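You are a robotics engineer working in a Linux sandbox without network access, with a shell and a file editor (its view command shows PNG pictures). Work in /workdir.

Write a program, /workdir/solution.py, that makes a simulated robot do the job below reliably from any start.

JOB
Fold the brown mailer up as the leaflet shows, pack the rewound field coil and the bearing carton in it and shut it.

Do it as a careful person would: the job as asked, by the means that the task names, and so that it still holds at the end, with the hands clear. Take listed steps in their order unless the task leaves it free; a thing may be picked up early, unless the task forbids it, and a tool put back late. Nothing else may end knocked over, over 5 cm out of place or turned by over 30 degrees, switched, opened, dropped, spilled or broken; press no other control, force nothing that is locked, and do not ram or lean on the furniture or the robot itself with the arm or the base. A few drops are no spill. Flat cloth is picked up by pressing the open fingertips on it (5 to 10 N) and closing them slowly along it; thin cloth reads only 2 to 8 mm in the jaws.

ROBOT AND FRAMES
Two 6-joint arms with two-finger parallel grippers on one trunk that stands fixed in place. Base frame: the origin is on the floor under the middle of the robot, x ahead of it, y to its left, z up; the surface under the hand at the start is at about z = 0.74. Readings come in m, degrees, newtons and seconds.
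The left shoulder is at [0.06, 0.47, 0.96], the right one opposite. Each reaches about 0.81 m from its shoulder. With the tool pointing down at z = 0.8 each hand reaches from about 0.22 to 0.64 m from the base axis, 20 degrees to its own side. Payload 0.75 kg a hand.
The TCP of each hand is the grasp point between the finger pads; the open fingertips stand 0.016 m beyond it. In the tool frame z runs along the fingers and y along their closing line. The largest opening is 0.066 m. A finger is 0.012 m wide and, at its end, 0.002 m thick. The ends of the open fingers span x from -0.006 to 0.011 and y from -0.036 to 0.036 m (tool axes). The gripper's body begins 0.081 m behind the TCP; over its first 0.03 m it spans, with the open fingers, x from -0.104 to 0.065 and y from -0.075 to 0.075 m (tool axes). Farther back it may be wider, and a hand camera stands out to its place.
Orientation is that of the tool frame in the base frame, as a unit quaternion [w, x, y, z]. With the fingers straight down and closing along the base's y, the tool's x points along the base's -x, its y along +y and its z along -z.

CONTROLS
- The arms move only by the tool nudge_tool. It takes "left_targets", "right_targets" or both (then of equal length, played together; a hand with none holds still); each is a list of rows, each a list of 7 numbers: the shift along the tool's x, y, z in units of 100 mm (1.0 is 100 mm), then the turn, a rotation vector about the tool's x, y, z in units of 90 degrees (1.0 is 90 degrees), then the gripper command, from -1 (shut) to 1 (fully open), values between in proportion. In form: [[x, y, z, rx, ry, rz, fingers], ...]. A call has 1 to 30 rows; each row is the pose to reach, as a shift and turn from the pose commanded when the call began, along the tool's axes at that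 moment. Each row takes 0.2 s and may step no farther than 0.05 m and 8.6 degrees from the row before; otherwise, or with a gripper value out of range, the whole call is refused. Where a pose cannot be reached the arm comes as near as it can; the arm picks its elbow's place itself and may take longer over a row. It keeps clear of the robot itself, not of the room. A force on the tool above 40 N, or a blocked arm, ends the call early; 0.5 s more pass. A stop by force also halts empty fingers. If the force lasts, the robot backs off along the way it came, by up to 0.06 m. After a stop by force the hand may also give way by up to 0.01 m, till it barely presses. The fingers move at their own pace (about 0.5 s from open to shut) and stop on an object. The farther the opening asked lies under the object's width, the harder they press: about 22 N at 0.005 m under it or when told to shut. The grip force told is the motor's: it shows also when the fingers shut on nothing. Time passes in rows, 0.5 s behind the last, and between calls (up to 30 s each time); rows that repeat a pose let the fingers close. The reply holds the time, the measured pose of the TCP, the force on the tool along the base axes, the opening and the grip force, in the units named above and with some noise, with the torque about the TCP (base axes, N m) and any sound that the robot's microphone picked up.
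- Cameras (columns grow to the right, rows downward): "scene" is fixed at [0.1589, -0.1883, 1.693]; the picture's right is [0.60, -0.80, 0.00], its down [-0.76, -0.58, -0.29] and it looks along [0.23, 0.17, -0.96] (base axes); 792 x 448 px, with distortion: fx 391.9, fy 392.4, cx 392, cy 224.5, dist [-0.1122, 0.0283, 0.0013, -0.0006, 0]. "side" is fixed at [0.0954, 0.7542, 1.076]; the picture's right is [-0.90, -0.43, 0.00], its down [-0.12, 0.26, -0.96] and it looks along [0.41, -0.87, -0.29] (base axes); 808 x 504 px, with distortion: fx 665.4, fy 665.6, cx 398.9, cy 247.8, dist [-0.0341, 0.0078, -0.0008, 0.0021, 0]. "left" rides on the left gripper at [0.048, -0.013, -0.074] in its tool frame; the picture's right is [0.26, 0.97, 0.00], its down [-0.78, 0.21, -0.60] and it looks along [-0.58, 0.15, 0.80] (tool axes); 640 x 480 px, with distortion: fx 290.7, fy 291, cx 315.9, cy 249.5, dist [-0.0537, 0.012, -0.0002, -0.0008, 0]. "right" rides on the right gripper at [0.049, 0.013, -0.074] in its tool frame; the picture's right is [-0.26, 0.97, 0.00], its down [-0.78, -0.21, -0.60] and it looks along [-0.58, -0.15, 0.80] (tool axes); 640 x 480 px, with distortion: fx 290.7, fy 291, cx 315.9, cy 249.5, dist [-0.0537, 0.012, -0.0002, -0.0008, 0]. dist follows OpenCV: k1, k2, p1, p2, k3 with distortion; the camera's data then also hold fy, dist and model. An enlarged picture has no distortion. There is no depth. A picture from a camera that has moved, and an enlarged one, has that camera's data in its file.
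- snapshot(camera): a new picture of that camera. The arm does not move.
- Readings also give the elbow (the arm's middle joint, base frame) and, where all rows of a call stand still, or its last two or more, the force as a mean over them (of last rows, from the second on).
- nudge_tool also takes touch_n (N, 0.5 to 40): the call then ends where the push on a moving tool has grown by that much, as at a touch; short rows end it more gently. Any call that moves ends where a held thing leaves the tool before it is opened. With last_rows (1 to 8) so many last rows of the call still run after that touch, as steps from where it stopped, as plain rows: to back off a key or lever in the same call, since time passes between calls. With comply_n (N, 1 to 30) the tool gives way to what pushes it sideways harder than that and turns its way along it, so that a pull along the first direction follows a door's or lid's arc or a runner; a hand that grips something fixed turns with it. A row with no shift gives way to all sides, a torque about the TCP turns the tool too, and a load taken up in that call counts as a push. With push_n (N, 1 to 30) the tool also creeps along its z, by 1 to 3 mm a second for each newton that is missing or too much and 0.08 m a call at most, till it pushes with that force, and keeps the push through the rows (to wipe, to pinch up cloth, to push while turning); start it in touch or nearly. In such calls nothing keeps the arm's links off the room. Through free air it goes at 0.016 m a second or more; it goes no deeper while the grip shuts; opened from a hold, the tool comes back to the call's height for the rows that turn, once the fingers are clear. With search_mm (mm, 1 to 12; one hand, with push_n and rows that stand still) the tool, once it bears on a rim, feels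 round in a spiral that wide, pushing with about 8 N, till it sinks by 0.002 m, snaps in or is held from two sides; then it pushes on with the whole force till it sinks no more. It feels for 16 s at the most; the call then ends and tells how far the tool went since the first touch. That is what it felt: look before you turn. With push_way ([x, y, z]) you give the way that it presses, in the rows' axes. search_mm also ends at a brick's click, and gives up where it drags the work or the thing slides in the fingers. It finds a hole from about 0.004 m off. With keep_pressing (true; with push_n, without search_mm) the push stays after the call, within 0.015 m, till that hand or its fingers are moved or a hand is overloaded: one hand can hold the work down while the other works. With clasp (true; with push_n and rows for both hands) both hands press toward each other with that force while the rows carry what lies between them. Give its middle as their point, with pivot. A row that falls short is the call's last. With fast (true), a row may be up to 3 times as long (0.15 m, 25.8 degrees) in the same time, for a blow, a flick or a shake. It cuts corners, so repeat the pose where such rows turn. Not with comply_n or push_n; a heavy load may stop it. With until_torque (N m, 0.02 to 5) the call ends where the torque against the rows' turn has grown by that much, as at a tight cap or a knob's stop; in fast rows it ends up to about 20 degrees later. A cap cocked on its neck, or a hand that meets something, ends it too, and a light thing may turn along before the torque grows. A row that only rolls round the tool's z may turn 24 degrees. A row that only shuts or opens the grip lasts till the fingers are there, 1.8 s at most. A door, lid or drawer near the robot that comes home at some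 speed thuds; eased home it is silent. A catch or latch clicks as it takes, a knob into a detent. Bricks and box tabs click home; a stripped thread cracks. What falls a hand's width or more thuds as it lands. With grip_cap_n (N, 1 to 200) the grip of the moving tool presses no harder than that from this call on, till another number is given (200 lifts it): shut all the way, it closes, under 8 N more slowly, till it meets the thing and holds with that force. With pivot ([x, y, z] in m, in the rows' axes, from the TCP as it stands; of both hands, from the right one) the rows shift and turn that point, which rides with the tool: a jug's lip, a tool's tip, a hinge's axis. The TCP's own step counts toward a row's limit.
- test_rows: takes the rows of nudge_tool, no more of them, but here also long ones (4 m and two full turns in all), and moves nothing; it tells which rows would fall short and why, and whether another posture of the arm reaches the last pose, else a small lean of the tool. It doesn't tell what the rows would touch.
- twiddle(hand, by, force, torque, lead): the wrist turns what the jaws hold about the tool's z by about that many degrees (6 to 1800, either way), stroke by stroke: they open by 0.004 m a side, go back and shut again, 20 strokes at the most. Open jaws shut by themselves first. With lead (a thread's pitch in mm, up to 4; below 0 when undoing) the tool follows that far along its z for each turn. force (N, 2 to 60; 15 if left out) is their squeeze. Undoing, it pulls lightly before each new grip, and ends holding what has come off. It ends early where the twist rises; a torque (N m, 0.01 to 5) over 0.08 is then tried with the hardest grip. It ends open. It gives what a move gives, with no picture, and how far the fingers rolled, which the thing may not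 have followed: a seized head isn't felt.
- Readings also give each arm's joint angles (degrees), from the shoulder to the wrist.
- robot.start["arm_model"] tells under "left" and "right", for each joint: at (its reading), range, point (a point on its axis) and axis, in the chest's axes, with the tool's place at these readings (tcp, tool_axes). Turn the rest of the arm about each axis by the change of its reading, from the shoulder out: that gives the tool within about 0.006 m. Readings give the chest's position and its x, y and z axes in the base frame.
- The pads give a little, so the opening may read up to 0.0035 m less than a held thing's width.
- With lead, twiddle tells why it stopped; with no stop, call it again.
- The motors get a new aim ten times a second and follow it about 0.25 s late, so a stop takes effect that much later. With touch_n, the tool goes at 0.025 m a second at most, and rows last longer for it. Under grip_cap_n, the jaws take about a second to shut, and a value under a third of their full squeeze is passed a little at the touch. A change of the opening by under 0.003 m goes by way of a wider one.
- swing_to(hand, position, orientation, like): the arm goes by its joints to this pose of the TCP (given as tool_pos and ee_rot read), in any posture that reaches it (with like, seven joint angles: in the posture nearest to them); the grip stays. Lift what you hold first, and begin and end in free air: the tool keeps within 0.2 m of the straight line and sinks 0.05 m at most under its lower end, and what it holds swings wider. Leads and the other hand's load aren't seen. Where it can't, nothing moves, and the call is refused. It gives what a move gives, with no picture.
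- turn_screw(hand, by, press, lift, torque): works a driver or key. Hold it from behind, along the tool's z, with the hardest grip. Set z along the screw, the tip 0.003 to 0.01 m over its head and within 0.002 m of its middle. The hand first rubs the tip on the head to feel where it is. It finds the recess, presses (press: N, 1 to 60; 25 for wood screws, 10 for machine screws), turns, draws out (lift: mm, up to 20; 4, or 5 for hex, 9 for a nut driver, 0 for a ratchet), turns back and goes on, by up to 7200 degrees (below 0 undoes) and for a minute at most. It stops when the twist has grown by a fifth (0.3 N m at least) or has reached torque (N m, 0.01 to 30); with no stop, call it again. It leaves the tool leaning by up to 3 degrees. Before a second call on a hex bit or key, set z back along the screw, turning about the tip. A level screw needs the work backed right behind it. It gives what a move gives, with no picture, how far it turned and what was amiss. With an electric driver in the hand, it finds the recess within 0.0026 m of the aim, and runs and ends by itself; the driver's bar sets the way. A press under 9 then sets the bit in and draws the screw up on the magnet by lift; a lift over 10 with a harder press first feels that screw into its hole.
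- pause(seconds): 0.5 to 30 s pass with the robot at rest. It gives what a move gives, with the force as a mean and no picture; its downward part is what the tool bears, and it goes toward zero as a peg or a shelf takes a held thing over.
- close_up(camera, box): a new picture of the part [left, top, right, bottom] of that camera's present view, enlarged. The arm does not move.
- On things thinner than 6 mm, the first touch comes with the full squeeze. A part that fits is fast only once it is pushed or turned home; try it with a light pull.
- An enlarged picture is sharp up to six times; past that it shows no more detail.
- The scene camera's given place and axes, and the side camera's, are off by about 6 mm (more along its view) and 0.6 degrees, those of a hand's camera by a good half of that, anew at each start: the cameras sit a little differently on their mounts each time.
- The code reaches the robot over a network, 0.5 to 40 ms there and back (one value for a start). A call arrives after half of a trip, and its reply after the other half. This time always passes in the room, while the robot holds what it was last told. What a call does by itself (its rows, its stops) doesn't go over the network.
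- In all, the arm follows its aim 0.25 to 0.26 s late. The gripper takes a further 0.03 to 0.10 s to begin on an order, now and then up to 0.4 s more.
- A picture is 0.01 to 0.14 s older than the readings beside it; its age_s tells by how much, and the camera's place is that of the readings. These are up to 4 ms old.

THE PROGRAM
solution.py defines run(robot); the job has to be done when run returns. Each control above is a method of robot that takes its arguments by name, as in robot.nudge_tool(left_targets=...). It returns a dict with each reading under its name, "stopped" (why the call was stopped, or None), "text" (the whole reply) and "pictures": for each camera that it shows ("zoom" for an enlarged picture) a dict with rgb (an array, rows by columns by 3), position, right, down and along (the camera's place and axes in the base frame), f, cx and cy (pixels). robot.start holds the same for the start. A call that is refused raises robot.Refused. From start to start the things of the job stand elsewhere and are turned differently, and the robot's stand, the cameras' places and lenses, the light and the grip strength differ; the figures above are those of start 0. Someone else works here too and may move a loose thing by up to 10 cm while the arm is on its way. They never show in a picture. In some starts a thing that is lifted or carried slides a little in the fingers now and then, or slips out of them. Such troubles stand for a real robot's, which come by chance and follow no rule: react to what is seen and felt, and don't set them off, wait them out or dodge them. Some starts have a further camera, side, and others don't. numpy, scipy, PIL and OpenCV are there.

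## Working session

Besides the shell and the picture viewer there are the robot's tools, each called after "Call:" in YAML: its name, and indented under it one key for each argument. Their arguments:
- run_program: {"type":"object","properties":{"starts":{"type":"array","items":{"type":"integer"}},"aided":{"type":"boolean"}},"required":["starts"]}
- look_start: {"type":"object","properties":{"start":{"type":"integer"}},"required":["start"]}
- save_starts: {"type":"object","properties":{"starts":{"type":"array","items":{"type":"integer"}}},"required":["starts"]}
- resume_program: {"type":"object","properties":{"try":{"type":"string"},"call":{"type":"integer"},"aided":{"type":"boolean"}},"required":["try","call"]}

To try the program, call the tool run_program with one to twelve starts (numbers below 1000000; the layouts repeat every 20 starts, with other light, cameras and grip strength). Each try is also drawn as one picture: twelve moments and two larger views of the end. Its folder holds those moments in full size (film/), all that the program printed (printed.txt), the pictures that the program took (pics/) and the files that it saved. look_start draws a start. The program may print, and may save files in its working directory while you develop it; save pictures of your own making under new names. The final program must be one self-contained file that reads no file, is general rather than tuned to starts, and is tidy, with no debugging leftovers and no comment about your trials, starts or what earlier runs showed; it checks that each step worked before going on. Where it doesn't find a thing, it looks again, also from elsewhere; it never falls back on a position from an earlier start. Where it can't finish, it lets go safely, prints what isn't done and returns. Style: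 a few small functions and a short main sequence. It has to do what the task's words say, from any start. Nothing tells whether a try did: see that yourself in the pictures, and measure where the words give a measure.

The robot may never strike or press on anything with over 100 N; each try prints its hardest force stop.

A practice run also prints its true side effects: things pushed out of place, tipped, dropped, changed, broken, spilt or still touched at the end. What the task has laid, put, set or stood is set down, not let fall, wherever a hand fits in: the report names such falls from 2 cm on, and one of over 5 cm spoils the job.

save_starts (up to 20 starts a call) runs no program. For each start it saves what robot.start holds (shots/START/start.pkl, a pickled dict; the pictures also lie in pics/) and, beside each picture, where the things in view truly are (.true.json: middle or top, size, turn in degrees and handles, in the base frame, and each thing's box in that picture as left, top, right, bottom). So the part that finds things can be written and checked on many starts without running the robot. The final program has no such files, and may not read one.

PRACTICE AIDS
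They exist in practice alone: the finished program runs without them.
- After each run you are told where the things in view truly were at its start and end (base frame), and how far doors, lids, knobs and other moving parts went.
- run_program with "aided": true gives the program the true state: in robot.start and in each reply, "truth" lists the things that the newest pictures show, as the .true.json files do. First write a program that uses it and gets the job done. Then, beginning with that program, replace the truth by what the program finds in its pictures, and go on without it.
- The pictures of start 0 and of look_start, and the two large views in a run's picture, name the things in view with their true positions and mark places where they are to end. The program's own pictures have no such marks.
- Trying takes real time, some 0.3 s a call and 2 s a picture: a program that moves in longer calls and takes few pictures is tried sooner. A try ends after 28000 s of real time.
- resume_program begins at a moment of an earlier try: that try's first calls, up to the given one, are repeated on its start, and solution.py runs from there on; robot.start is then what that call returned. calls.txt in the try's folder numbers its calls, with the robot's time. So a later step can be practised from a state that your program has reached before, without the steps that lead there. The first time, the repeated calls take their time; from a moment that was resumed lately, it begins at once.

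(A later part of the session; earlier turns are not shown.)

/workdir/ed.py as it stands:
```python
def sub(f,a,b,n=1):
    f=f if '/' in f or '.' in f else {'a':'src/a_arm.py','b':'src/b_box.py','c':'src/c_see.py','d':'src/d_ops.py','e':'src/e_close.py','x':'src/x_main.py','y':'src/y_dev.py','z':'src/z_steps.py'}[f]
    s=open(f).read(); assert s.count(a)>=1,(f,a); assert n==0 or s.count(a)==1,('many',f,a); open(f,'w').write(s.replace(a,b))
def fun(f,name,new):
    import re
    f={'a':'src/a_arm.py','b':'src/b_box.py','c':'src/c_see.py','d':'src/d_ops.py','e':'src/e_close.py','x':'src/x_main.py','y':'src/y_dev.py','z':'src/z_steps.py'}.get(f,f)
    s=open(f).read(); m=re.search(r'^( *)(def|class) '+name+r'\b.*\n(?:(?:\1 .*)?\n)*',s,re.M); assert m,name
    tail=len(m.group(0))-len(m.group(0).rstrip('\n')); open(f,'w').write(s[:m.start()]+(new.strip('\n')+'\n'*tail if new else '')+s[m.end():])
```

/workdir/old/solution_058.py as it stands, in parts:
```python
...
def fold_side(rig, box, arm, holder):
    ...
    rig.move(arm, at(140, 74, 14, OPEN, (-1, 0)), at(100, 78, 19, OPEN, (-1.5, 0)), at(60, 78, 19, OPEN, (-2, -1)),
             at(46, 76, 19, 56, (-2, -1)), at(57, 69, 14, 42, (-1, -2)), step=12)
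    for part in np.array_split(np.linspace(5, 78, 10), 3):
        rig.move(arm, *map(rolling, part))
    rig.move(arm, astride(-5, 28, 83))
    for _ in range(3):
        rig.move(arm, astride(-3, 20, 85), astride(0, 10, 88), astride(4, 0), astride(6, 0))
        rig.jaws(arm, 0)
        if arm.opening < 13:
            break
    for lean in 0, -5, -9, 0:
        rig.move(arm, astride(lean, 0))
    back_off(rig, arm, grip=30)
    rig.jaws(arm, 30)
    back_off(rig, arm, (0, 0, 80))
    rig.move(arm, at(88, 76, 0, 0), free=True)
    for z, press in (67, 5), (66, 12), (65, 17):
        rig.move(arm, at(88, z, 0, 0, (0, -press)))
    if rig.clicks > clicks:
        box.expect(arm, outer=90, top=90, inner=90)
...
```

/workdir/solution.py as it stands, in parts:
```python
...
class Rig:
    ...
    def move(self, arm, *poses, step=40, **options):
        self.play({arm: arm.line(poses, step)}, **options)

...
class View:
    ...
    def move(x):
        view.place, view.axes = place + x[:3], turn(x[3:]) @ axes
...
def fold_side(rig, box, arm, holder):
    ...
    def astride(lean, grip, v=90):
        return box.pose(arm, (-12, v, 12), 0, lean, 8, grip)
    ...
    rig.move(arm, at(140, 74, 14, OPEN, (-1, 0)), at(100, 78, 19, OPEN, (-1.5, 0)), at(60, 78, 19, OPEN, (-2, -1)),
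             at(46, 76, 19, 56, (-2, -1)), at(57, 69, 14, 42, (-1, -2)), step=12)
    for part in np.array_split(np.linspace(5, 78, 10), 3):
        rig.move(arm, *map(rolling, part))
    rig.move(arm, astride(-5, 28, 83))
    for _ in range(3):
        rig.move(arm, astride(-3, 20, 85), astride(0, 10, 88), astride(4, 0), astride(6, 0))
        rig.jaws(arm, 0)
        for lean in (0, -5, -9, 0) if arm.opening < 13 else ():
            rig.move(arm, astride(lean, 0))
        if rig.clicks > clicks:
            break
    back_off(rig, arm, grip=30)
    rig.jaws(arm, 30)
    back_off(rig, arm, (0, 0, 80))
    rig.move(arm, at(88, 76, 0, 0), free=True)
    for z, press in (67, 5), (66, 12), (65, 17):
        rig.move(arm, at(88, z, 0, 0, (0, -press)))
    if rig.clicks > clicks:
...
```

```bash
cd /workdir && cat src/b_box.py src/x_main.py; cat tmp/mkside.py; cat tmp/sq.py
```

```text
# ---------------------------------------------------------------- the mailer

CARD = 3
EAR = [(59.6, 90), (118, 90), (116, 116.7), (101, 142), (63.5, 142), (59.6, 139)]
WING = [(123, 82), (222.5, 82), (203.5, 136), (169, 136), (153, 125), (138, 112), (128.5, 99.5), (124.5, 90)]
TUCK = [(228.6, 77.5), (266, 77.5), (274, 76), (280.4, 71.5), (284.9, 65), (286.5, 57)]
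INNER = [(54, 163.1), (51, 224.2), (40, 224.2), (39, 226.5), (19, 226.5), (18, 224.2)]
NOTCH = [(-119.5, 11), (-114, 9.6), (-108.6, 0), (-114, -9.6), (-119.5, -11)]


def band(u0, u1, v0, v1):
    return [(u0, v0), (u1, v0), (u1, v1), (u0, v1)]


def die_cut():
    """Each panel's parent, a point on its crease, the crease's axis and its outline on the flat blank."""
    panels = {"floor": (None, (0, 0), X, band(-56.5, 56.5, -93.3, 93.3)),
              "front": ("floor", (-56.5, 0), Y, band(-119.5, -56.5, -90, 90) + NOTCH),
              "back": ("floor", (56.5, 0), -Y, band(56.5, 119.5, -90, 90)),
              "lid": ("back", (119.5, 0), -Y, band(119.5, 228.6, -82, 82)),
              "tuck": ("lid", (228.6, 0), -Y, [(u, -v) for u, v in TUCK] + TUCK[::-1])}
    for name, s in ("left ", 1), ("right ", -1):
        for part, parent, v, outline in (
                ("front ear", "front", 90, [(-u, v) for u, v in EAR[::-1]]), ("back ear", "back", 90, EAR),
                ("wing", "lid", 82, WING), ("outer", "floor", 93.3, band(-58, 58, 93.3, 156.3)),
                ("top", name + "outer", 156.3, band(-54, 54, 156.3, 163.1)),
                ("inner", name + "top", 163.1, INNER + [(-u, v) for u, v in INNER[::-1]])):
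            panels[name + part] = parent, (0, s * v), s * X, [(a, s * b) for a, b in outline[::s]]
    return panels


PANELS = die_cut()


def unfold(folds, R=np.eye(3), p=np.zeros(3)):
    """For each panel, the turn and shift that carry it from the flat blank to its place."""
    frames = {None: (R, p)}
    for name, (parent, point, axis, _) in PANELS.items():
        R, p = frames[parent]
        folded = R @ about(axis, folds[name])
        frames[name] = folded, p + (R - folded) @ (*point, CARD / 2)
    return frames


class Thing:
    """A thing to be packed: a block with rounded corners, that can be taken from two sides or four."""

    def __init__(self, name, size, rounding, colour):
        self.name, self.size, self.rounding, self.colour = name, size, rounding, colour
        self.place, self.yaw, self.sides = None, 0, 4 if size[0] == size[1] else 2

    def corners(self):
        if self.place is None:
            return np.zeros((0, 3))
        bearing = np.arange(0, 360, 22.5) + 11.25
        out = np.c_[cos(bearing), sin(bearing), 0 * bearing]
        ring = np.sign(out) * (np.divide(self.size, 2) - self.rounding) + out * self.rounding
        return self.place + np.vstack([ring, ring + self.size[2] * Z]) @ about(Z, self.yaw).T


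class Mailer:
    """Where the mailer lies and how far each crease is folded (degrees)."""

    def __init__(self, origin, heading, things=()):
        self.origin, self.heading, self.folds = np.array(origin, float), heading, dict.fromkeys(PANELS, 0.)
        self.expected, self.matches, self.things = {}, {}, list(things)

    def expect(self, arm=None, **folds):
        """Note how the creases should stand after a move; those that come in pairs are on the arm's side."""
        self.expected |= {part if part in PANELS else f"{arm.name} {part.replace('_', ' ')}": angle for part, angle in folds.items()}

    def exposed(self):
        """The panels that are up from the table and not yet covered."""
        parts = ["front"] * bool(self.folds["front"] > 40)
        parts += [f"{side} {wall} ear" for side in ("left", "right") for wall in ("front", "back")
                  if self.folds[wall] > 60 and self.folds[side + " outer"] < 25]
        if self.folds["back"] < 60:
            return parts
        return parts + (["tuck", "left wing", "right wing"] if self.folds["lid"] < 60 else ["lid"])

    def holds(self, thing):
        return thing.place is not None and (abs(about(Z, -self.heading) @ (thing.place - self.origin))[:2] < [45, 70]).all()

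    @property
    def state(self):
        return np.r_[self.origin[:2], self.heading, list(self.folds.values())[1:]]

    @state.setter
    def state(self, x):
        self.origin, self.heading, self.folds = np.r_[x[:2], TABLE], x[2], dict(zip(PANELS, [0, *x[3:]]))

    def frames(self):
        return unfold(self.folds, about(Z, self.heading), self.origin)

    def fold(self, arm, part):
        return self.folds[part if part in PANELS else f"{arm.name} {part}"]

    def local(self, arm, shift):
        """A shift in the base frame, as it is given for the left side."""
        return about(Z, -self.heading) @ shift * [1, arm.side, 1]

    def spot(self, arm, point, folds):
        """Where a point of the flat blank comes under these folds, and which way the card faces there.

        The point lies on the last panel named, and is given for the left side."""
        names = [part if part in PANELS else "left " + part for part in folds]
        present = {name: self.folds[name.replace("left", arm.name)] for name in PANELS}
        R, p = unfold(present | dict(zip(names, folds.values())))[names[-1]]
        return R @ point + p, R[:, 2]

    def tipped(self, pose, point, axis, angle):
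        """Where a hand that holds the mailer goes when the mailer is turned about a line."""
        M = about(Z, self.heading)
        centre, R = self.origin + M @ point, about(M @ axis / np.linalg.norm(axis), angle)
        return pose._replace(place=centre + R @ (pose.place - centre), axes=R @ pose.axes)

    def pose(self, arm, place, roll, lean=0, pitch=0, grip=0, finger=0, force=(0, 0, 0), skew=0, yaw=0):
        """The pose that puts a fingertip at a place given for the left side.

        The hand, pointing down, has its camera at the bearing `roll` from u; then it leans
        toward its own side and pitches toward the robot. finger: 1 or -1 along the left
        tool's y, or 0 for midway between both.
        """
        s, M = arm.side, about(Z, self.heading)
        R = M @ about(Z, s * yaw) @ about(Y, -pitch) @ about(X, -s * lean) @ about(Z, s * roll) @ np.diag([1, -1, -1]) @ about(Y, skew)
        tip, force = R @ (TIP + Y * s * finger * grip / 2), M @ np.multiply(force, [1, s, 1])
        return Pose(self.origin + M @ np.multiply(place, [1, s, 1]) - tip, R, grip, np.r_[force, np.cross(tip, force)])


# ---------------------------------------------------------------- the job

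def copper(view):
    return (view.brown > .17) & (view.yellow > .2 * view.brown)


def blue(view):
    return view.brown + view.yellow < -.12


def contents():
    return [Thing("rewound field coil", (62, 46, 17), 16, copper), Thing("bearing carton", (50, 50, 17), 0, blue)]


def raise_front(rig, box):
    (fold_front if box.folds["front"] > 6 else start_front)(rig, box)


def raise_back(rig, box):
    (fold_back if box.folds["back"] > 40 else start_back)(rig, box)


def close_ears(rig, box, arm, holder):
    """A back wall that has sunk is raised again first: with an ear in, it cannot be folded past upright."""
    if box.folds["back"] < 70 and max(box.fold(side, "back ear") for side in rig.arms) < 45:
        raise_back(rig, box)
    else:
        fold_ears(rig, box, arm, holder)


def close_side(rig, box, arm, holder):
    (fold_side if box.fold(arm, "outer") > 25 else start_side)(rig, box, arm, holder)


def steps(rig, box):
    """The leaflet's steps: what is to be done, the test that it is, and the move with its arguments."""
    def past(angle, *parts):
        return lambda: all(box.folds[part] > angle for part in parts)

    def packed(thing):
        return lambda: box.holds(thing)
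    sides = rig.arms, rig.arms[::-1]
    return [("fold the front wall up", past(70, "front"), raise_front),
            ("fold the back wall up", past(74, "back"), raise_back),
            *[(f"fold the {arm.name} ears in", past(78, arm.name + " front ear", arm.name + " back ear"), close_ears, arm, holder)
              for arm, holder in sides],
            *[(f"roll the {arm.name} wall in", past(80, arm.name + " outer"), close_side, arm, holder)
              for arm, holder in sides],
            *[(f"pack the {thing.name}", packed(thing), pack, thing) for thing in box.things],
            ("fold the tuck", past(45, "tuck"), crease_tuck, rig.right, rig.left),
            *[(f"fold the {arm.name} wing", past(82, arm.name + " wing"), fold_wing, arm, holder) for arm, holder in sides],
            ("shut the lid", past(85, "lid"), shut_lid)]


def attempt(rig, box, move, *arguments):
    """Make a move and look at what came of it."""
    try:
        move(rig, box, *arguments)
    except Trouble:
        withdraw(rig)
    look(rig, box)


def settle(rig, box, slack):
    """Bring the mailer to where both hands can reach all of it."""
    flat = box.folds["front"] < 60 and box.folds["back"] < 40
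    heading = -40 if flat else 0 if box.folds["back"] > 70 else -2
    for _ in range(7):
        off = np.r_[(box.origin - station(box, heading))[:2], box.heading - heading]
        if (abs(off) < np.array([9, 18, 4.5]) * slack).all() or box.folds["lid"] > 20:
            return
        attempt(rig, box, drag if flat else slide, heading)


def see_to(rig, box, name, done, move, *arguments):
    """Try a step till it is seen to be done."""
    for slack in (1, 1, .6, .6, .6, .6):
        if done():
            return
        settle(rig, box, slack)
        attempt(rig, box, move, *arguments)
    if not done():
        raise Trouble(f"could not {name}")


def get_bearings(rig, box):
    for _ in range(3):
        try:
            if calibrate(rig, box):
                retire(rig, *rig.arms)
                return look(rig, box)
        except Trouble:
            withdraw(rig)
    raise Trouble("the flat mailer is not to be seen")


def run(robot):
    rig, box = Rig(robot), Mailer((340, 40, TABLE), 0, contents())
    to_do = steps(rig, box)
    try:
        get_bearings(rig, box)
        while to_do:
            see_to(rig, box, *to_do[0])
            del to_do[0]
    except Trouble as trouble:
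        withdraw(rig)
        print(f"Given up: {trouble}. Not done: {', '.join(name for name, *_ in to_do)}.")
import sys,subprocess
subprocess.run('V=0 python3 mk.py sideL sideL 060_start107838',shell=True)
s=open('solution.py').read()
s+='''
def run(robot):
    global VERBOSE; VERBOSE=0
    rig,box=revive(robot,zlib.decompress(base64.b64decode(BLOB))); spy=rig.robot; spy.n=CALL; spy.step='side'; spy.note(robot.start); say(spy.diff())
    for a in rig.arms: a.read(robot.start); a.restart()
    box.expect(rig.left, outer=46, top=38, inner=7 if CALL<260 else 60)
    try:
        look(rig,box); attempt(rig,box,fold_side,rig.left,rig.right)
    except Exception: print(traceback.format_exc(limit=-3))
    pickle.dump(spy.log,open('log.pkl','wb')); pickle.dump(spy.looks,open('looks.pkl','wb')); open('lines.txt','w').write('\\n'.join(LINES))
'''.replace('CALL',sys.argv[1])
open('solution.py','w').write(s)
import sys,glob,re
for d in sorted(sum((glob.glob('runs/'+a) for a in sys.argv[1:]),[])):
    st={}; rows=[]
    for l in open(d+'/lines.txt').read().split('\n'):
        if '|' in l: st.update(re.findall(r'(\w+)=(-?\d+)',l.split('|')[1])); rows.append((l,dict(st)))
    o=[]
    for i,(l,s) in enumerate(rows):
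        m=re.search(r' ([LR])\d+ tip\((6\d|7\d),-?11\d,1[34]\d\.\d\)',l)
        if m:
            a=m[1].lower(); o.append(f"{m[1]} L{s.get('L')} w{s.get(a+'w')} F{s.get('F')} B "+'>'.join(str(rows[i+k][1].get('B')) for k in(-1,0,1,4,7,9,13)))
    print(d[-6:],' | '.join(o[:2]))
```

```bash
cd /workdir && export OMP_NUM_THREADS=1 OPENBLAS_NUM_THREADS=1 && cat tmp/clk.py; python3 tmp/clk.py '056*' '057*' | head -30; python3 tmp/sq.py '056*' '057*' | head -30; python3 tmp/mkside.py 258; ls -la solution.py
```

```text
import sys,glob,re
for d in sorted(sum((glob.glob('runs/'+a) for a in sys.argv[1:]),[])):
    T=open(d+'/lines.txt').read().split('\n'); st={}
    rows=[]
    for l in T:
        if '|' not in l: continue
        st.update(re.findall(r'(\w+)=(-?\d+)',l.split('|')[1])); rows.append((l,dict(st)))
    for i,(l,s) in enumerate(rows):
        m=re.search(r' ([LR])4 tip\(-1\d,-?8\d,\d+\.\d\) e\((.*?)\) op(\S+)',l)
        if m and float(m[3])<16 and ' ' in l and abs(float(re.search(r',([\d.]+)\)',l)[1])-13)<6:
            a=m[1].lower(); out=[]
            for k in range(i-1,i+14):
                l2,s2=rows[k]
                if k-i in(-1,1,2,3,4,5) or 'click' in l2: out.append(f"{k-i}:{s2.get(a+'t')}/{s2.get(a+'i')}"+'*'*l2.count('click'))
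            print(d[-6:],m[1],m[2],m[3],' '.join(out))
t14660 L 0.3,-5.3,4.7 10.1 -1:46/111 1:55/123 2:56/123 3:57/122 4:58/122 5:58/122
t14660 L -2.3,-3.0,1.1 11.9 -1:43/114 1:54/124 2:55/123 3:57/122 4:58/122 5:58/121
t14660 L 1.6,-3.7,6.3 13.8 -1:43/113 1:53/124 2:54/124 3:56/123 4:57/122 5:58/122
t14660 L 0.1,-3.5,5.0 12.7 -1:44/113 1:53/124 2:55/123 3:56/123 4:57/122 5:58/122
t14660 L -3.0,-4.7,2.2 9.9 -1:45/114 1:56/123 2:56/123 3:58/122 4:58/121 5:59/121
t15782 L -0.8,-2.5,1.8 8.7 -1:91/71 1:68/112 2:75/106 3:79/102 4:80/100** 5:80/101
t15782 R 0.7,2.7,4.7 9.1 -1:98/63 1:73/107 2:80/100** 3:81/99 4:82/98 5:82/98
t16904 L 1.1,-0.9,3.1 9.4 -1:98/63 1:76/105 2:80/100** 3:81/100 4:81/99 5:81/99
t16904 R -0.2,2.1,4.4 9.2 -1:98/63 1:73/108 2:79/101 3:80/100** 4:80/100 5:80/100
t18029 L 0.9,-0.5,2.8 9.2 -1:95/67 1:71/110 2:76/104 3:80/101** 4:80/100 5:80/100
t18029 R 1.0,1.8,4.3 9.3 -1:98/63 1:71/109 2:78/102 3:80/101** 4:80/100 5:80/100
t14660 L 1.1,-3.2,0.2 8.9 -1:87/74 1:69/111 2:74/106 3:78/102 4:80/100** 5:80/101
t14660 R -6.6,10.1,6.4 9.6 -1:88/78 1:69/111 2:74/106 3:79/102 4:80/100** 5:80/100
t19141 L 0.5,-2.5,2.6 8.9 -1:98/63 1:71/109 2:77/103 3:80/100** 4:81/99 5:81/99
t19141 R 1.9,1.5,2.4 8.9 -1:98/64 1:71/109 2:78/103 3:80/100** 4:81/99 5:81/99
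t20265 L 0.5,-3.2,2.5 9.1 -1:97/65 1:71/109 2:76/104 3:80/101** 4:80/100 5:80/100
t20265 R 0.4,3.2,3.5 9.2 -1:98/63 1:70/110 2:76/104 3:80/101** 4:80/100 5:80/100
t21388 L 0.3,-3.3,1.4 9.2 -1:97/64 1:69/111 2:76/105 3:80/100** 4:81/100 5:80/100
t21388 R -0.0,4.4,4.2 9.5 -1:98/63 1:68/112 2:76/105 3:80/100** 4:81/100 5:81/100
t22509 R 0.3,2.1,3.9 9.1 -1:98/62 1:69/111 2:76/105 3:80/100** 4:81/100 5:81/100
t23633 L -0.3,-2.0,1.5 9.1 -1:91/69 1:70/110 2:76/104 3:80/101** 4:80/100 5:80/100
t23633 R -4.0,7.9,6.4 9.2 -1:92/72 1:70/110 2:76/104 3:80/101** 4:80/100 5:80/100
t24756 L -1.7,-3.1,2.9 9.3 -1:95/67 1:70/110 2:77/104 3:80/100** 4:81/100 5:81/100
t24756 R -0.6,1.4,2.3 8.7 -1:98/64 1:70/110 2:77/103 3:80/100** 4:81/100 5:81/100
t25879 L -0.5,-3.9,3.7 9.2 -1:98/63 1:71/109 2:78/102 3:80/100** 4:81/100 5:81/99
t25879 R -4.2,8.9,5.8 9.6 -1:88/76 1:70/110 2:77/104 3:80/100** 4:80/100 5:80/100
t14660 L L1 w2 F89 B 67>86>76>76>77>78>80 | L L2 w1 F89 B 72>87>76>76>77>78>80
t15782 L L2 w1 F89 B 82>92>92>82>84>84>84 | R L2 w2 F88 B 84>84>90>90>90>90>90
t16904 L L2 w1 F88 B 81>89>89>89>89>88>88 | R L2 w2 F88 B 88>88>90>90>90>90>90
t18029 L L2 w1 F89 B 79>87>86>86>86>86>86 | R L2 w2 F88 B 86>86>90>90>90>90>90
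t14660 L L1 w1 F89 B 81>89>89>89>89>88>88 | R L2 w2 F88 B 88>88>91>91>91>84>84
t19141 L L1 w1 F89 B 82>89>89>89>89>88>88 | R L2 w2 F88 B 88>88>90>90>90>90>90
t20265 L L2 w1 F89 B 80>89>89>89>89>89>89 | R L2 w2 F88 B 89>89>90>90>90>90>90
t21388 L L2 w1 F89 B 82>90>90>90>90>90>90 | R L1 w1 F88 B 90>90>90>90>90>90>90
t22509 L L2 w1 F89 B 82>89>89>89>89>89>89 | R L2 w2 F88 B 88>88>90>90>90>90>90
t23633 L L1 w1 F89 B 80>89>89>89>89>89>89 | R L2 w3 F88 B 89>89>91>91>91>85>85
t24756 L L2 w1 F89 B 76>87>83>83>85>84>84 | R L2 w2 F88 B 84>84>89>89>89>89>89
t25879 L L1 w1 F90 B 81>89>89>89>89>89>89 | R L2 w2 F88 B 89>89>91>91>91>84>84
resume 060_start107838 call 232
-rw-r--r-- 1 agent agent 111543 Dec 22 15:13 solution.py
```

Call:
resume_program:
  try: "059_start107838"
  call: 258
  aided: true

```text
start 107838: the program ran to its end; ended at 596 s after 50 calls; force stops 0; side effects: none; picture: runs/065_start107838/film.png
truly, at the start (base frame, m): brown mailer middle [0.321, 0.079, 0.741], turned -106.0 degrees; rewound field coil middle [0.536, -0.235, 0.748], turned 105.0 degrees; brown mailer inside top [0.325, 0.078, 0.743], turned -106.0 degrees; bearing carton middle [0.399, -0.268, 0.748], turned -93.0 degrees; brown mailer front wall middle [0.237, 0.104, 0.741], turned to 0.0 degrees (shut 90.0, open 0.0); brown mailer right front ear middle [0.206, -0.007, 0.741], turned to -0.0 degrees (shut 90.0, open 0.0); brown mailer right outer wall middle [0.287, -0.041, 0.741], turned to -0.0 degrees (shut 90.0, open 0.0); brown mailer back wall middle [0.406, 0.055, 0.741], turned to -0.0 degrees (shut 90.0, open 0.0); brown mailer right wall top middle [0.277, -0.074, 0.741], turned to 0.0 degrees (shut 90.0, open 0.0); brown mailer left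 front ear middle [0.27, 0.214, 0.741], turned to -0.0 degrees (shut 90.0, open 0.0); brown mailer left outer wall middle [0.356, 0.199, 0.741], turned to -0.0 degrees (shut 90.0, open 0.0); brown mailer right back ear middle [0.373, -0.055, 0.741], turned to 0.0 degrees (shut 90.0, open 0.0); brown mailer right inner wall middle [0.267, -0.107, 0.741], turned to 0.0 degrees (shut 90.0, open 0.0); brown mailer left wall top middle [0.366, 0.233, 0.741], turned to 0.0 degrees (shut 90.0, open 0.0); brown mailer left back ear middle [0.437, 0.165, 0.741], turned to 0.0 degrees (shut 90.0, open 0.0); brown mailer right lid wing middle [0.46, -0.071, 0.741], turned to 0.0 degrees (shut 90.0, open 0.0)
truly, at the end (base frame, m): brown mailer middle [0.348, 0.045, 0.741], turned -90.0 degrees; rewound field coil middle [0.536, -0.235, 0.748], turned 105.0 degrees; brown mailer inside top [0.352, 0.045, 0.743], turned -90.0 degrees; bearing carton middle [0.399, -0.268, 0.748], turned -93.0 degrees; brown mailer left lid wing middle [0.407, 0.15, 0.86], turned to 0.2 degrees (shut 90.0, open 0.0); yellow pilot lamp middle [0.37, 0.351, 0.763], turned -90.0 degrees; red link plug middle [0.31, 0.349, 0.762], turned -90.0 degrees; brown mailer left wall top middle [0.348, 0.136, 0.804], turned to 92.2 degrees (shut 90.0, open 0.0); brown mailer right inner wall middle [0.347, -0.149, 0.744], turned to 1.2 degrees (shut 90.0, open 0.0); brown mailer right lid wing middle [0.406, -0.06, 0.86], turned to 0.2 degrees (shut 90.0, open 0.0); red pilot lamp middle [0.37, 0.395, 0.763], turned -90.0 degrees; blue link plug middle [0.31, 0.395, 0.762], turned -90.0 degrees; brown mailer left outer wall middle [0.348, 0.139, 0.773], turned to 89.6 degrees (shut 90.0, open 0.0); brown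 mailer left front ear middle [0.317, 0.136, 0.772], turned to 89.5 degrees (shut 90.0, open 0.0); brown mailer left inner wall middle [0.348, 0.132, 0.773], turned to 87.2 degrees (shut 90.0, open 0.0); brown mailer left back ear middle [0.381, 0.135, 0.772], turned to 89.5 degrees (shut 90.0, open 0.0)
truly, parts that move: brown mailer front wall turns from 90 (shut) to 0 (open) degrees: 0 at the start, 0 to 89.4 on the way, 89.4 at the end; brown mailer right front ear turns from 90 (shut) to 0 (open) degrees: -0 at the start, -0 to 87.6 on the way, 87.6 at the end; brown mailer right outer wall turns from 90 (shut) to 0 (open) degrees: -0 at the start, -0 to 0.8 on the way, 0.7 at the end; brown mailer back wall turns from 90 (shut) to 0 (open) degrees: -0 at the start, -0 to 88.7 on the way, 88.5 at the end; brown mailer right wall top turns from 90 (shut) to 0 (open) degrees: 0 at the start, 0 to 1.2 on the way, 1.1 at the end; brown mailer left front ear turns from 90 (shut) to 0 (open) degrees: -0 at the start, -0 to 90.1 on the way, 89.5 at the end; brown mailer left outer wall turns from 90 (shut) to 0 (open) degrees: -0 at the start, -0 to 90.4 on the way, 89.6 at the end; brown mailer right back ear turns from 90 (shut) to 0 (open) degrees: 0 at the start, 0 to 90.5 on the way, 90.4 at the end
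```

```bash
cd /workdir && cut -c1-150 runs/065_start107838/lines.txt | sed -n '8,40p'
```

```text
269 t543 R2 tip(-60,-50,52.6) e(0.5,0.0,1.7) op50.0 | 
270 t544 R2 tip(-60,-50,52.2) e(0.4,-0.4,1.4) op2.5 | 
271 t545 R2 tip(-60,-50,52.2) e(0.4,-0.4,1.4) op2.5 | 
272 t546 R2 tip(-58,-51,53.6) e(-1.8,-0.6,2.5) op2.5 | F=89 at=(346,45,1,h0,t1)
273 t547 R1 tip(-59,-51,52.3) e(-2.5,-1.3,1.3) op2.5 | at=(345,44,1,h1,t0)
274 t548 L4 tip(97,189,170.9) e(0.7,-0.6,0.9) op0.1 | 
275 t550 L5 tip(94,113,140.8) e(-1.6,-2.7,0.8) op0.1 | 
276 t553 L13 tip(76,116,139.7) e(0.5,-0.1,-0.3) op0.1 | B=89
277 t554 L4 tip(87,202,167.9) e(1.6,1.5,-2.1) op0.1 | 
278 t557 L14 tip(-10,220,134.3) e(0.9,-1.0,-0.1) op65.9 | 
279 t558 L3 tip(-10,214,65.9) e(1.2,-0.5,1.5) op65.9 | 
280 t562 L15 tip(-12,74,63.3) e(-0.8,-3.4,-0.7) op42.4 | lfe=90 lo=90 lt=81 li=8 at=(345,44,0,h1,t0)
281 t564 L4 tip(-11,75,49.9) e(0.3,-1.6,0.1) op40.0 | lt=99 li=17
282 t566 L3 tip(-12,78,34.2) e(-0.1,-0.9,0.1) op35.1 | lt=100 li=42
283 t567 L3 tip(-11,83,28.5) e(0.5,-2.7,6.4) op21.8 | lt=97 li=63
284 t568 L1 tip(-11,82,12.2) e(0.5,-1.1,0.2) op28.6 | lfe=89 lbe=89 lo=89 lt=90 li=73 at=(345,44,1,h1,t0)
285 t570 L4 tip(-11,89,12.4) e(1.0,-1.4,0.4) op8.7 | B=88 lfe=90 lbe=90 lo=90 lt=71 li=110 at=(346,43,0,h0,t0)
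286 t571 L2 tip(-11,89,12.5) e(1.1,-1.2,0.4) op8.7 | lt=70
287 t571 L1 tip(-13,90,12.3) e(-0.5,-0.3,0.3) op8.2 | lt=77 li=104 at=(345,44,0,h1,t0)
288 t572 L1 tip(-12,90,11.9) e(-0.2,0.0,-0.1) op8.6 | lt=80 li=100 at=(345,44,1,h1,t0) click, click
289 t573 L1 tip(-9,90,13.5) e(2.9,-0.1,1.5) op9.5 | lt=82 li=99 ro=1 at=(347,43,1,h0,t1)
290 t574 L2 tip(-10,89,11.3) e(1.7,-1.0,-0.7) op8.1 | lt=81 li=100 at=(346,43,1,h0,t0)
291 t576 L1 tip(-10,89,11.3) e(1.4,-1.1,-0.7) op30.4 | li=98
292 t576 L2 tip(-10,89,11.3) e(1.4,-1.1,-0.7) op30.4 | 
293 t578 L3 tip(-10,90,89.0) e(2.0,0.0,-2.9) op30.4 | 
294 t579 L2 tip(-11,89,75.3) e(1.3,1.0,-0.7) op0.3 | 
295 t580 L1 tip(-13,88,68.0) e(-0.7,0.5,1.0) op0.3 | lt=82 at=(346,43,0,h0,t0)
296 t581 L1 tip(-13,88,67.8) e(-0.7,0.6,1.9) op0.3 | lt=86 li=94
297 t581 L1 tip(-13,88,67.4) e(-0.5,0.5,2.4) op0.3 | lt=93 li=87
298 t582 L3 tip(-12,87,102.5) e(0.0,-0.8,-2.5) op0.3 | lt=92
299 t583 R1 tip(-57,-49,52.0) e(-0.5,0.8,1.0) op2.5 | at=(348,45,1,h0,t0)
300 t584 R2 tip(-56,-48,50.8) e(0.6,1.5,-0.2) op40.6 | at=(348,45,0,h0,t0)
301 t586 R7 tip(-84,-182,110.1) e(0.3,-1.1,-0.8) op40.6 | 
```

```bash
cd /workdir && export OMP_NUM_THREADS=1 OPENBLAS_NUM_THREADS=1 && PYTHONPATH=. python3 - <<'E'
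from ed import *
sub('d','''        for lean in (0, -5, -9, 0) if arm.opening < 13 else ():
            rig.move(arm, astride(lean, 0))
''','''        if arm.opening < 13:
            for lean in 0, -5, -9, 0:
                rig.move(arm, astride(lean, 0))
''')
E
cat final.sh; sh final.sh; diff old/solution_058.py solution.py; wc -l solution.py
```

```text
cat src/a_arm.py src/b_box.py src/c_see.py src/d_ops.py src/e_close.py src/x_main.py > solution.py
1147c1147
<     """Push the lid from behind till the back wall's ears stand on the floor, out of the side wall's way."""
---
>     """Push the lid from behind till it is nearly upright: short of that the ear props the side wall, past it the wing catches it."""
1153c1153
<     rig.move(arm, at(50), at(68), step=4)
---
>     rig.move(arm, at(61), at(75), step=4)
1219a1220,1222
>             for lean in 0, -5, -9, 0:
>                 rig.move(arm, astride(lean, 0))
>         if rig.clicks > clicks:
1221,1222d1223
<     for lean in 0, -5, -9, 0:
<         rig.move(arm, astride(lean, 0))
1511 solution.py
```

Call:
run_program:
  starts: [120018,131001,142003,153004,164006,175007,186009,197010,208012,219013,230015,241016]
  aided: false

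```text
start 120018: the program ran to its end; ended at 999 s after 549 calls; force stops 0; side effects: none; picture: runs/066_start120018/film.png
truly, at the start (base frame, m): brown mailer middle [0.321, 0.079, 0.741], turned -106.0 degrees; rewound field coil middle [0.536, -0.235, 0.748], turned 105.0 degrees; brown mailer inside top [0.325, 0.078, 0.743], turned -106.0 degrees; bearing carton middle [0.399, -0.268, 0.748], turned -93.0 degrees; brown mailer back wall middle [0.406, 0.055, 0.741], turned to -0.0 degrees (shut 90.0, open 0.0); brown mailer front wall middle [0.237, 0.104, 0.741], turned to 0.0 degrees (shut 90.0, open 0.0); brown mailer right outer wall middle [0.287, -0.041, 0.741], turned to -0.0 degrees (shut 90.0, open 0.0); brown mailer right back ear middle [0.373, -0.055, 0.741], turned to 0.0 degrees (shut 90.0, open 0.0); brown mailer left outer wall middle [0.356, 0.199, 0.741], turned to -0.0 degrees (shut 90.0, open 0.0); brown mailer left back ear middle [0.437, 0.165, 0.741], turned to 0.0 degrees (shut 90.0, open 0.0); brown mailer lid middle [0.489, 0.031, 0.741], turned to -0.0 degrees (shut 90.0, open 0.0); brown mailer right front ear middle [0.206, -0.007, 0.741], turned to -0.0 degrees (shut 90.0, open 0.0); brown mailer right wall top middle [0.277, -0.074, 0.741], turned to 0.0 degrees (shut 90.0, open 0.0); brown mailer left front ear middle [0.27, 0.214, 0.741], turned to -0.0 degrees (shut 90.0, open 0.0); brown mailer left wall top middle [0.366, 0.233, 0.741], turned to 0.0 degrees (shut 90.0, open 0.0); brown mailer right lid wing middle [0.46, -0.071, 0.741], turned to 0.0 degrees (shut 90.0, open 0.0)
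truly, at the end (base frame, m): brown mailer middle [0.348, 0.043, 0.741], turned -87.0 degrees; rewound field coil middle [0.355, 0.078, 0.751], turned -177.0 degrees; brown mailer inside top [0.352, 0.043, 0.743], turned -87.0 degrees; bearing carton middle [0.358, 0.014, 0.751], turned -178.0 degrees; yellow pilot lamp middle [0.37, 0.351, 0.763], turned -90.0 degrees; red link plug middle [0.31, 0.349, 0.762], turned -90.0 degrees; brown mailer left wall top middle [0.343, 0.133, 0.805], turned to 81.6 degrees (shut 90.0, open 0.0); red pilot lamp middle [0.37, 0.395, 0.763], turned -90.0 degrees; blue link plug middle [0.31, 0.395, 0.762], turned -90.0 degrees; brown mailer left outer wall middle [0.343, 0.136, 0.773], turned to 89.6 degrees (shut 90.0, open 0.0); brown mailer left inner wall middle [0.343, 0.129, 0.775], turned to 97.7 degrees (shut 90.0, open 0.0); brown mailer left back ear middle [0.374, 0.134, 0.771], turned to 89.5 degrees (shut 90.0, open 0.0); brown mailer left lid wing middle [0.345, 0.125, 0.779], turned to 90.4 degrees (shut 90.0, open 0.0); lamp block middle [0.34, 0.395, 0.747], turned -90.0 degrees; brown mailer left front ear middle [0.308, 0.131, 0.774], turned to 89.5 degrees (shut 90.0, open 0.0); brown mailer right wall top middle [0.353, -0.047, 0.805], turned to 83.3 degrees (shut 90.0, open 0.0)
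truly, parts that move: brown mailer back wall turns from 90 (shut) to 0 (open) degrees: -0 at the start, -0 to 135 on the way, 91.2 at the end; brown mailer front wall turns from 90 (shut) to 0 (open) degrees: 0 at the start, 0 to 145 on the way, 83.4 at the end; brown mailer right outer wall turns from 90 (shut) to 0 (open) degrees: -0 at the start, -0 to 90.4 on the way, 89.6 at the end; brown mailer right back ear turns from 90 (shut) to 0 (open) degrees: 0 at the start, -36.4 to 148.1 on the way, 89.5 at the end; brown mailer left outer wall turns from 90 (shut) to 0 (open) degrees: -0 at the start, -0 to 90.8 on the way, 89.6 at the end; brown mailer left back ear turns from 90 (shut) to 0 (open) degrees: 0 at the start, -36.4 to 151 on the way, 89.5 at the end; brown mailer lid turns from 90 (shut) to 0 (open) degrees: -0 at the start, -2.6 to 91.2 on the way, 91.2 at the end; brown mailer right front ear turns from 90 (shut) to 0 (open) degrees: -0 at the start, -23.6 to 149.9 on the way, 89.8 at the end

start 131001: the program ran to its end; ended at 1044 s after 581 calls; force stops 0; side effects: none; picture: runs/066_start131001/film.png
truly, at the start (base frame, m): brown mailer middle [0.311, 0.044, 0.741], turned -75.0 degrees; rewound field coil middle [0.356, -0.258, 0.748], turned 170.0 degrees; brown mailer inside top [0.315, 0.045, 0.743], turned -75.0 degrees; bearing carton middle [0.528, -0.261, 0.748], turned -93.0 degrees; brown mailer back wall middle [0.396, 0.067, 0.741], turned to -0.0 degrees (shut 90.0, open 0.0); brown mailer right inner wall middle [0.361, -0.143, 0.741], turned to 0.0 degrees (shut 90.0, open 0.0); brown mailer left back ear middle [0.365, 0.178, 0.741], turned to 0.0 degrees (shut 90.0, open 0.0); brown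 mailer left outer wall middle [0.279, 0.165, 0.741], turned to -0.0 degrees (shut 90.0, open 0.0); brown mailer right wall top middle [0.352, -0.11, 0.741], turned to 0.0 degrees (shut 90.0, open 0.0); brown mailer left wall top middle [0.27, 0.199, 0.741], turned to 0.0 degrees (shut 90.0, open 0.0); brown mailer front wall middle [0.226, 0.022, 0.741], turned to 0.0 degrees (shut 90.0, open 0.0); brown mailer lid middle [0.479, 0.089, 0.741], turned to -0.0 degrees (shut 90.0, open 0.0); brown mailer left front ear middle [0.197, 0.133, 0.741], turned to -0.0 degrees (shut 90.0, open 0.0); brown mailer left lid wing middle [0.453, 0.191, 0.741], turned to 0.0 degrees (shut 90.0, open 0.0); brown mailer left inner wall middle [0.261, 0.232, 0.741], turned to 0.0 degrees (shut 90.0, open 0.0); brown mailer right back ear middle [0.424, -0.044, 0.741], turned to 0.0 degrees (shut 90.0, open 0.0)
truly, at the end (base frame, m): brown mailer middle [0.35, 0.039, 0.741], turned -87.0 degrees; rewound field coil middle [0.354, 0.074, 0.751], turned 3.0 degrees; brown mailer inside top [0.354, 0.039, 0.743], turned -87.0 degrees; bearing carton middle [0.362, 0.011, 0.751], turned -85.0 degrees; yellow pilot lamp middle [0.37, 0.351, 0.763], turned -90.0 degrees; red link plug middle [0.31, 0.349, 0.762], turned -90.0 degrees; brown mailer left wall top middle [0.346, 0.129, 0.805], turned to 84.4 degrees (shut 90.0, open 0.0); red pilot lamp middle [0.37, 0.395, 0.763], turned -90.0 degrees; blue link plug middle [0.31, 0.395, 0.762], turned -90.0 degrees; brown mailer left outer wall middle [0.346, 0.132, 0.773], turned to 89.6 degrees (shut 90.0, open 0.0); brown mailer left inner wall middle [0.346, 0.125, 0.774], turned to 94.9 degrees (shut 90.0, open 0.0); brown mailer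 left lid wing middle [0.347, 0.121, 0.779], turned to 90.7 degrees (shut 90.0, open 0.0); brown mailer left back ear middle [0.377, 0.13, 0.771], turned to 89.5 degrees (shut 90.0, open 0.0); brown mailer left front ear middle [0.311, 0.127, 0.774], turned to 89.7 degrees (shut 90.0, open 0.0); lamp block middle [0.34, 0.395, 0.747], turned -90.0 degrees; brown mailer right wall top middle [0.354, -0.051, 0.805], turned to 82.9 degrees (shut 90.0, open 0.0)
truly, parts that move: brown mailer back wall turns from 90 (shut) to 0 (open) degrees: -0 at the start, -0.1 to 134.4 on the way, 91.2 at the end; brown mailer right inner wall turns from 90 (shut) to 0 (open) degrees: 0 at the start, 0 to 109.1 on the way, 96.4 at the end; brown mailer left back ear turns from 90 (shut) to 0 (open) degrees: 0 at the start, -28 to 149.1 on the way, 89.5 at the end; brown mailer left outer wall turns from 90 (shut) to 0 (open) degrees: -0 at the start, -0.1 to 90.5 on the way, 89.6 at the end; brown mailer right wall top turns from 90 (shut) to 0 (open) degrees: 0 at the start, 0 to 98.5 on the way, 82.9 at the end; brown mailer left wall top turns from 90 (shut) to 0 (open) degrees: 0 at the start, -0.6 to 99.4 on the way, 84.4 at the end; brown mailer front wall turns from 90 (shut) to 0 (open) degrees: 0 at the start, 0 to 145.5 on the way, 83.5 at the end; brown mailer lid turns from 90 (shut) to 0 (open) degrees: -0 at the start, -3.1 to 91.3 on the way, 91.2 at the end

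start 142003: the program ran to its end; ended at 1025 s after 567 calls; force stops 0; side effects: none; picture: runs/066_start142003/film.png
truly, at the start (base frame, m): brown mailer middle [0.322, 0.032, 0.741], turned -98.0 degrees; rewound field coil middle [0.31, -0.239, 0.748], turned 51.0 degrees; brown mailer inside top [0.326, 0.032, 0.743], turned -98.0 degrees; bearing carton middle [0.452, -0.216, 0.748], turned -142.0 degrees; brown mailer right inner wall middle [0.296, -0.16, 0.741], turned to 0.0 degrees (shut 90.0, open 0.0); brown mailer right wall top middle [0.301, -0.126, 0.741], turned to 0.0 degrees (shut 90.0, open 0.0); brown mailer right back ear middle [0.393, -0.093, 0.741], turned to 0.0 degrees (shut 90.0, open 0.0); brown mailer right outer wall middle [0.305, -0.092, 0.741], turned to -0.0 degrees (shut 90.0, open 0.0); brown mailer front wall middle [0.235, 0.044, 0.741], turned to 0.0 degrees (shut 90.0, open 0.0); brown mailer right lid wing middle [0.481, -0.096, 0.741], turned to 0.0 degrees (shut 90.0, open 0.0); brown mailer left front ear middle [0.252, 0.158, 0.741], turned to -0.0 degrees (shut 90.0, open 0.0); brown mailer right front ear middle [0.221, -0.07, 0.741], turned to -0.0 degrees (shut 90.0, open 0.0); brown mailer left outer wall middle [0.339, 0.156, 0.741], turned to -0.0 degrees (shut 90.0, open 0.0); brown mailer back wall middle [0.41, 0.02, 0.741], turned to -0.0 degrees (shut 90.0, open 0.0); brown mailer left wall top middle [0.344, 0.191, 0.741], turned to 0.0 degrees (shut 90.0, open 0.0); brown mailer left back ear middle [0.423, 0.135, 0.741], turned to 0.0 degrees (shut 90.0, open 0.0)
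truly, at the end (base frame, m): brown mailer middle [0.348, 0.042, 0.741], turned -85.0 degrees; rewound field coil middle [0.353, 0.076, 0.751], turned -174.0 degrees; brown mailer inside top [0.352, 0.043, 0.743], turned -85.0 degrees; bearing carton middle [0.36, 0.014, 0.751], turned 94.0 degrees; brown mailer left wall top middle [0.34, 0.132, 0.804], turned to 92.3 degrees (shut 90.0, open 0.0); brown mailer left outer wall middle [0.34, 0.135, 0.773], turned to 89.6 degrees (shut 90.0, open 0.0); brown mailer left back ear middle [0.371, 0.135, 0.771], turned to 89.5 degrees (shut 90.0, open 0.0); brown mailer left lid wing middle [0.342, 0.124, 0.779], turned to 91.2 degrees (shut 90.0, open 0.0); brown mailer left inner wall middle [0.341, 0.128, 0.773], turned to 87.1 degrees (shut 90.0, open 0.0); yellow pilot lamp middle [0.32, 0.401, 0.763], turned -90.0 degrees; brown mailer left front ear middle [0.306, 0.129, 0.774], turned to 89.5 degrees (shut 90.0, open 0.0); brown mailer right wall top middle [0.355, -0.048, 0.805], turned to 83.8 degrees (shut 90.0, open 0.0); red link plug middle [0.26, 0.399, 0.762], turned -90.0 degrees; brown mailer right outer wall middle [0.356, -0.051, 0.773], turned to 89.6 degrees (shut 90.0, open 0.0); brown mailer right front ear middle [0.321, -0.05, 0.774], turned to 89.5 degrees (shut 90.0, open 0.0); red pilot lamp middle [0.32, 0.445, 0.763], turned -90.0 degrees
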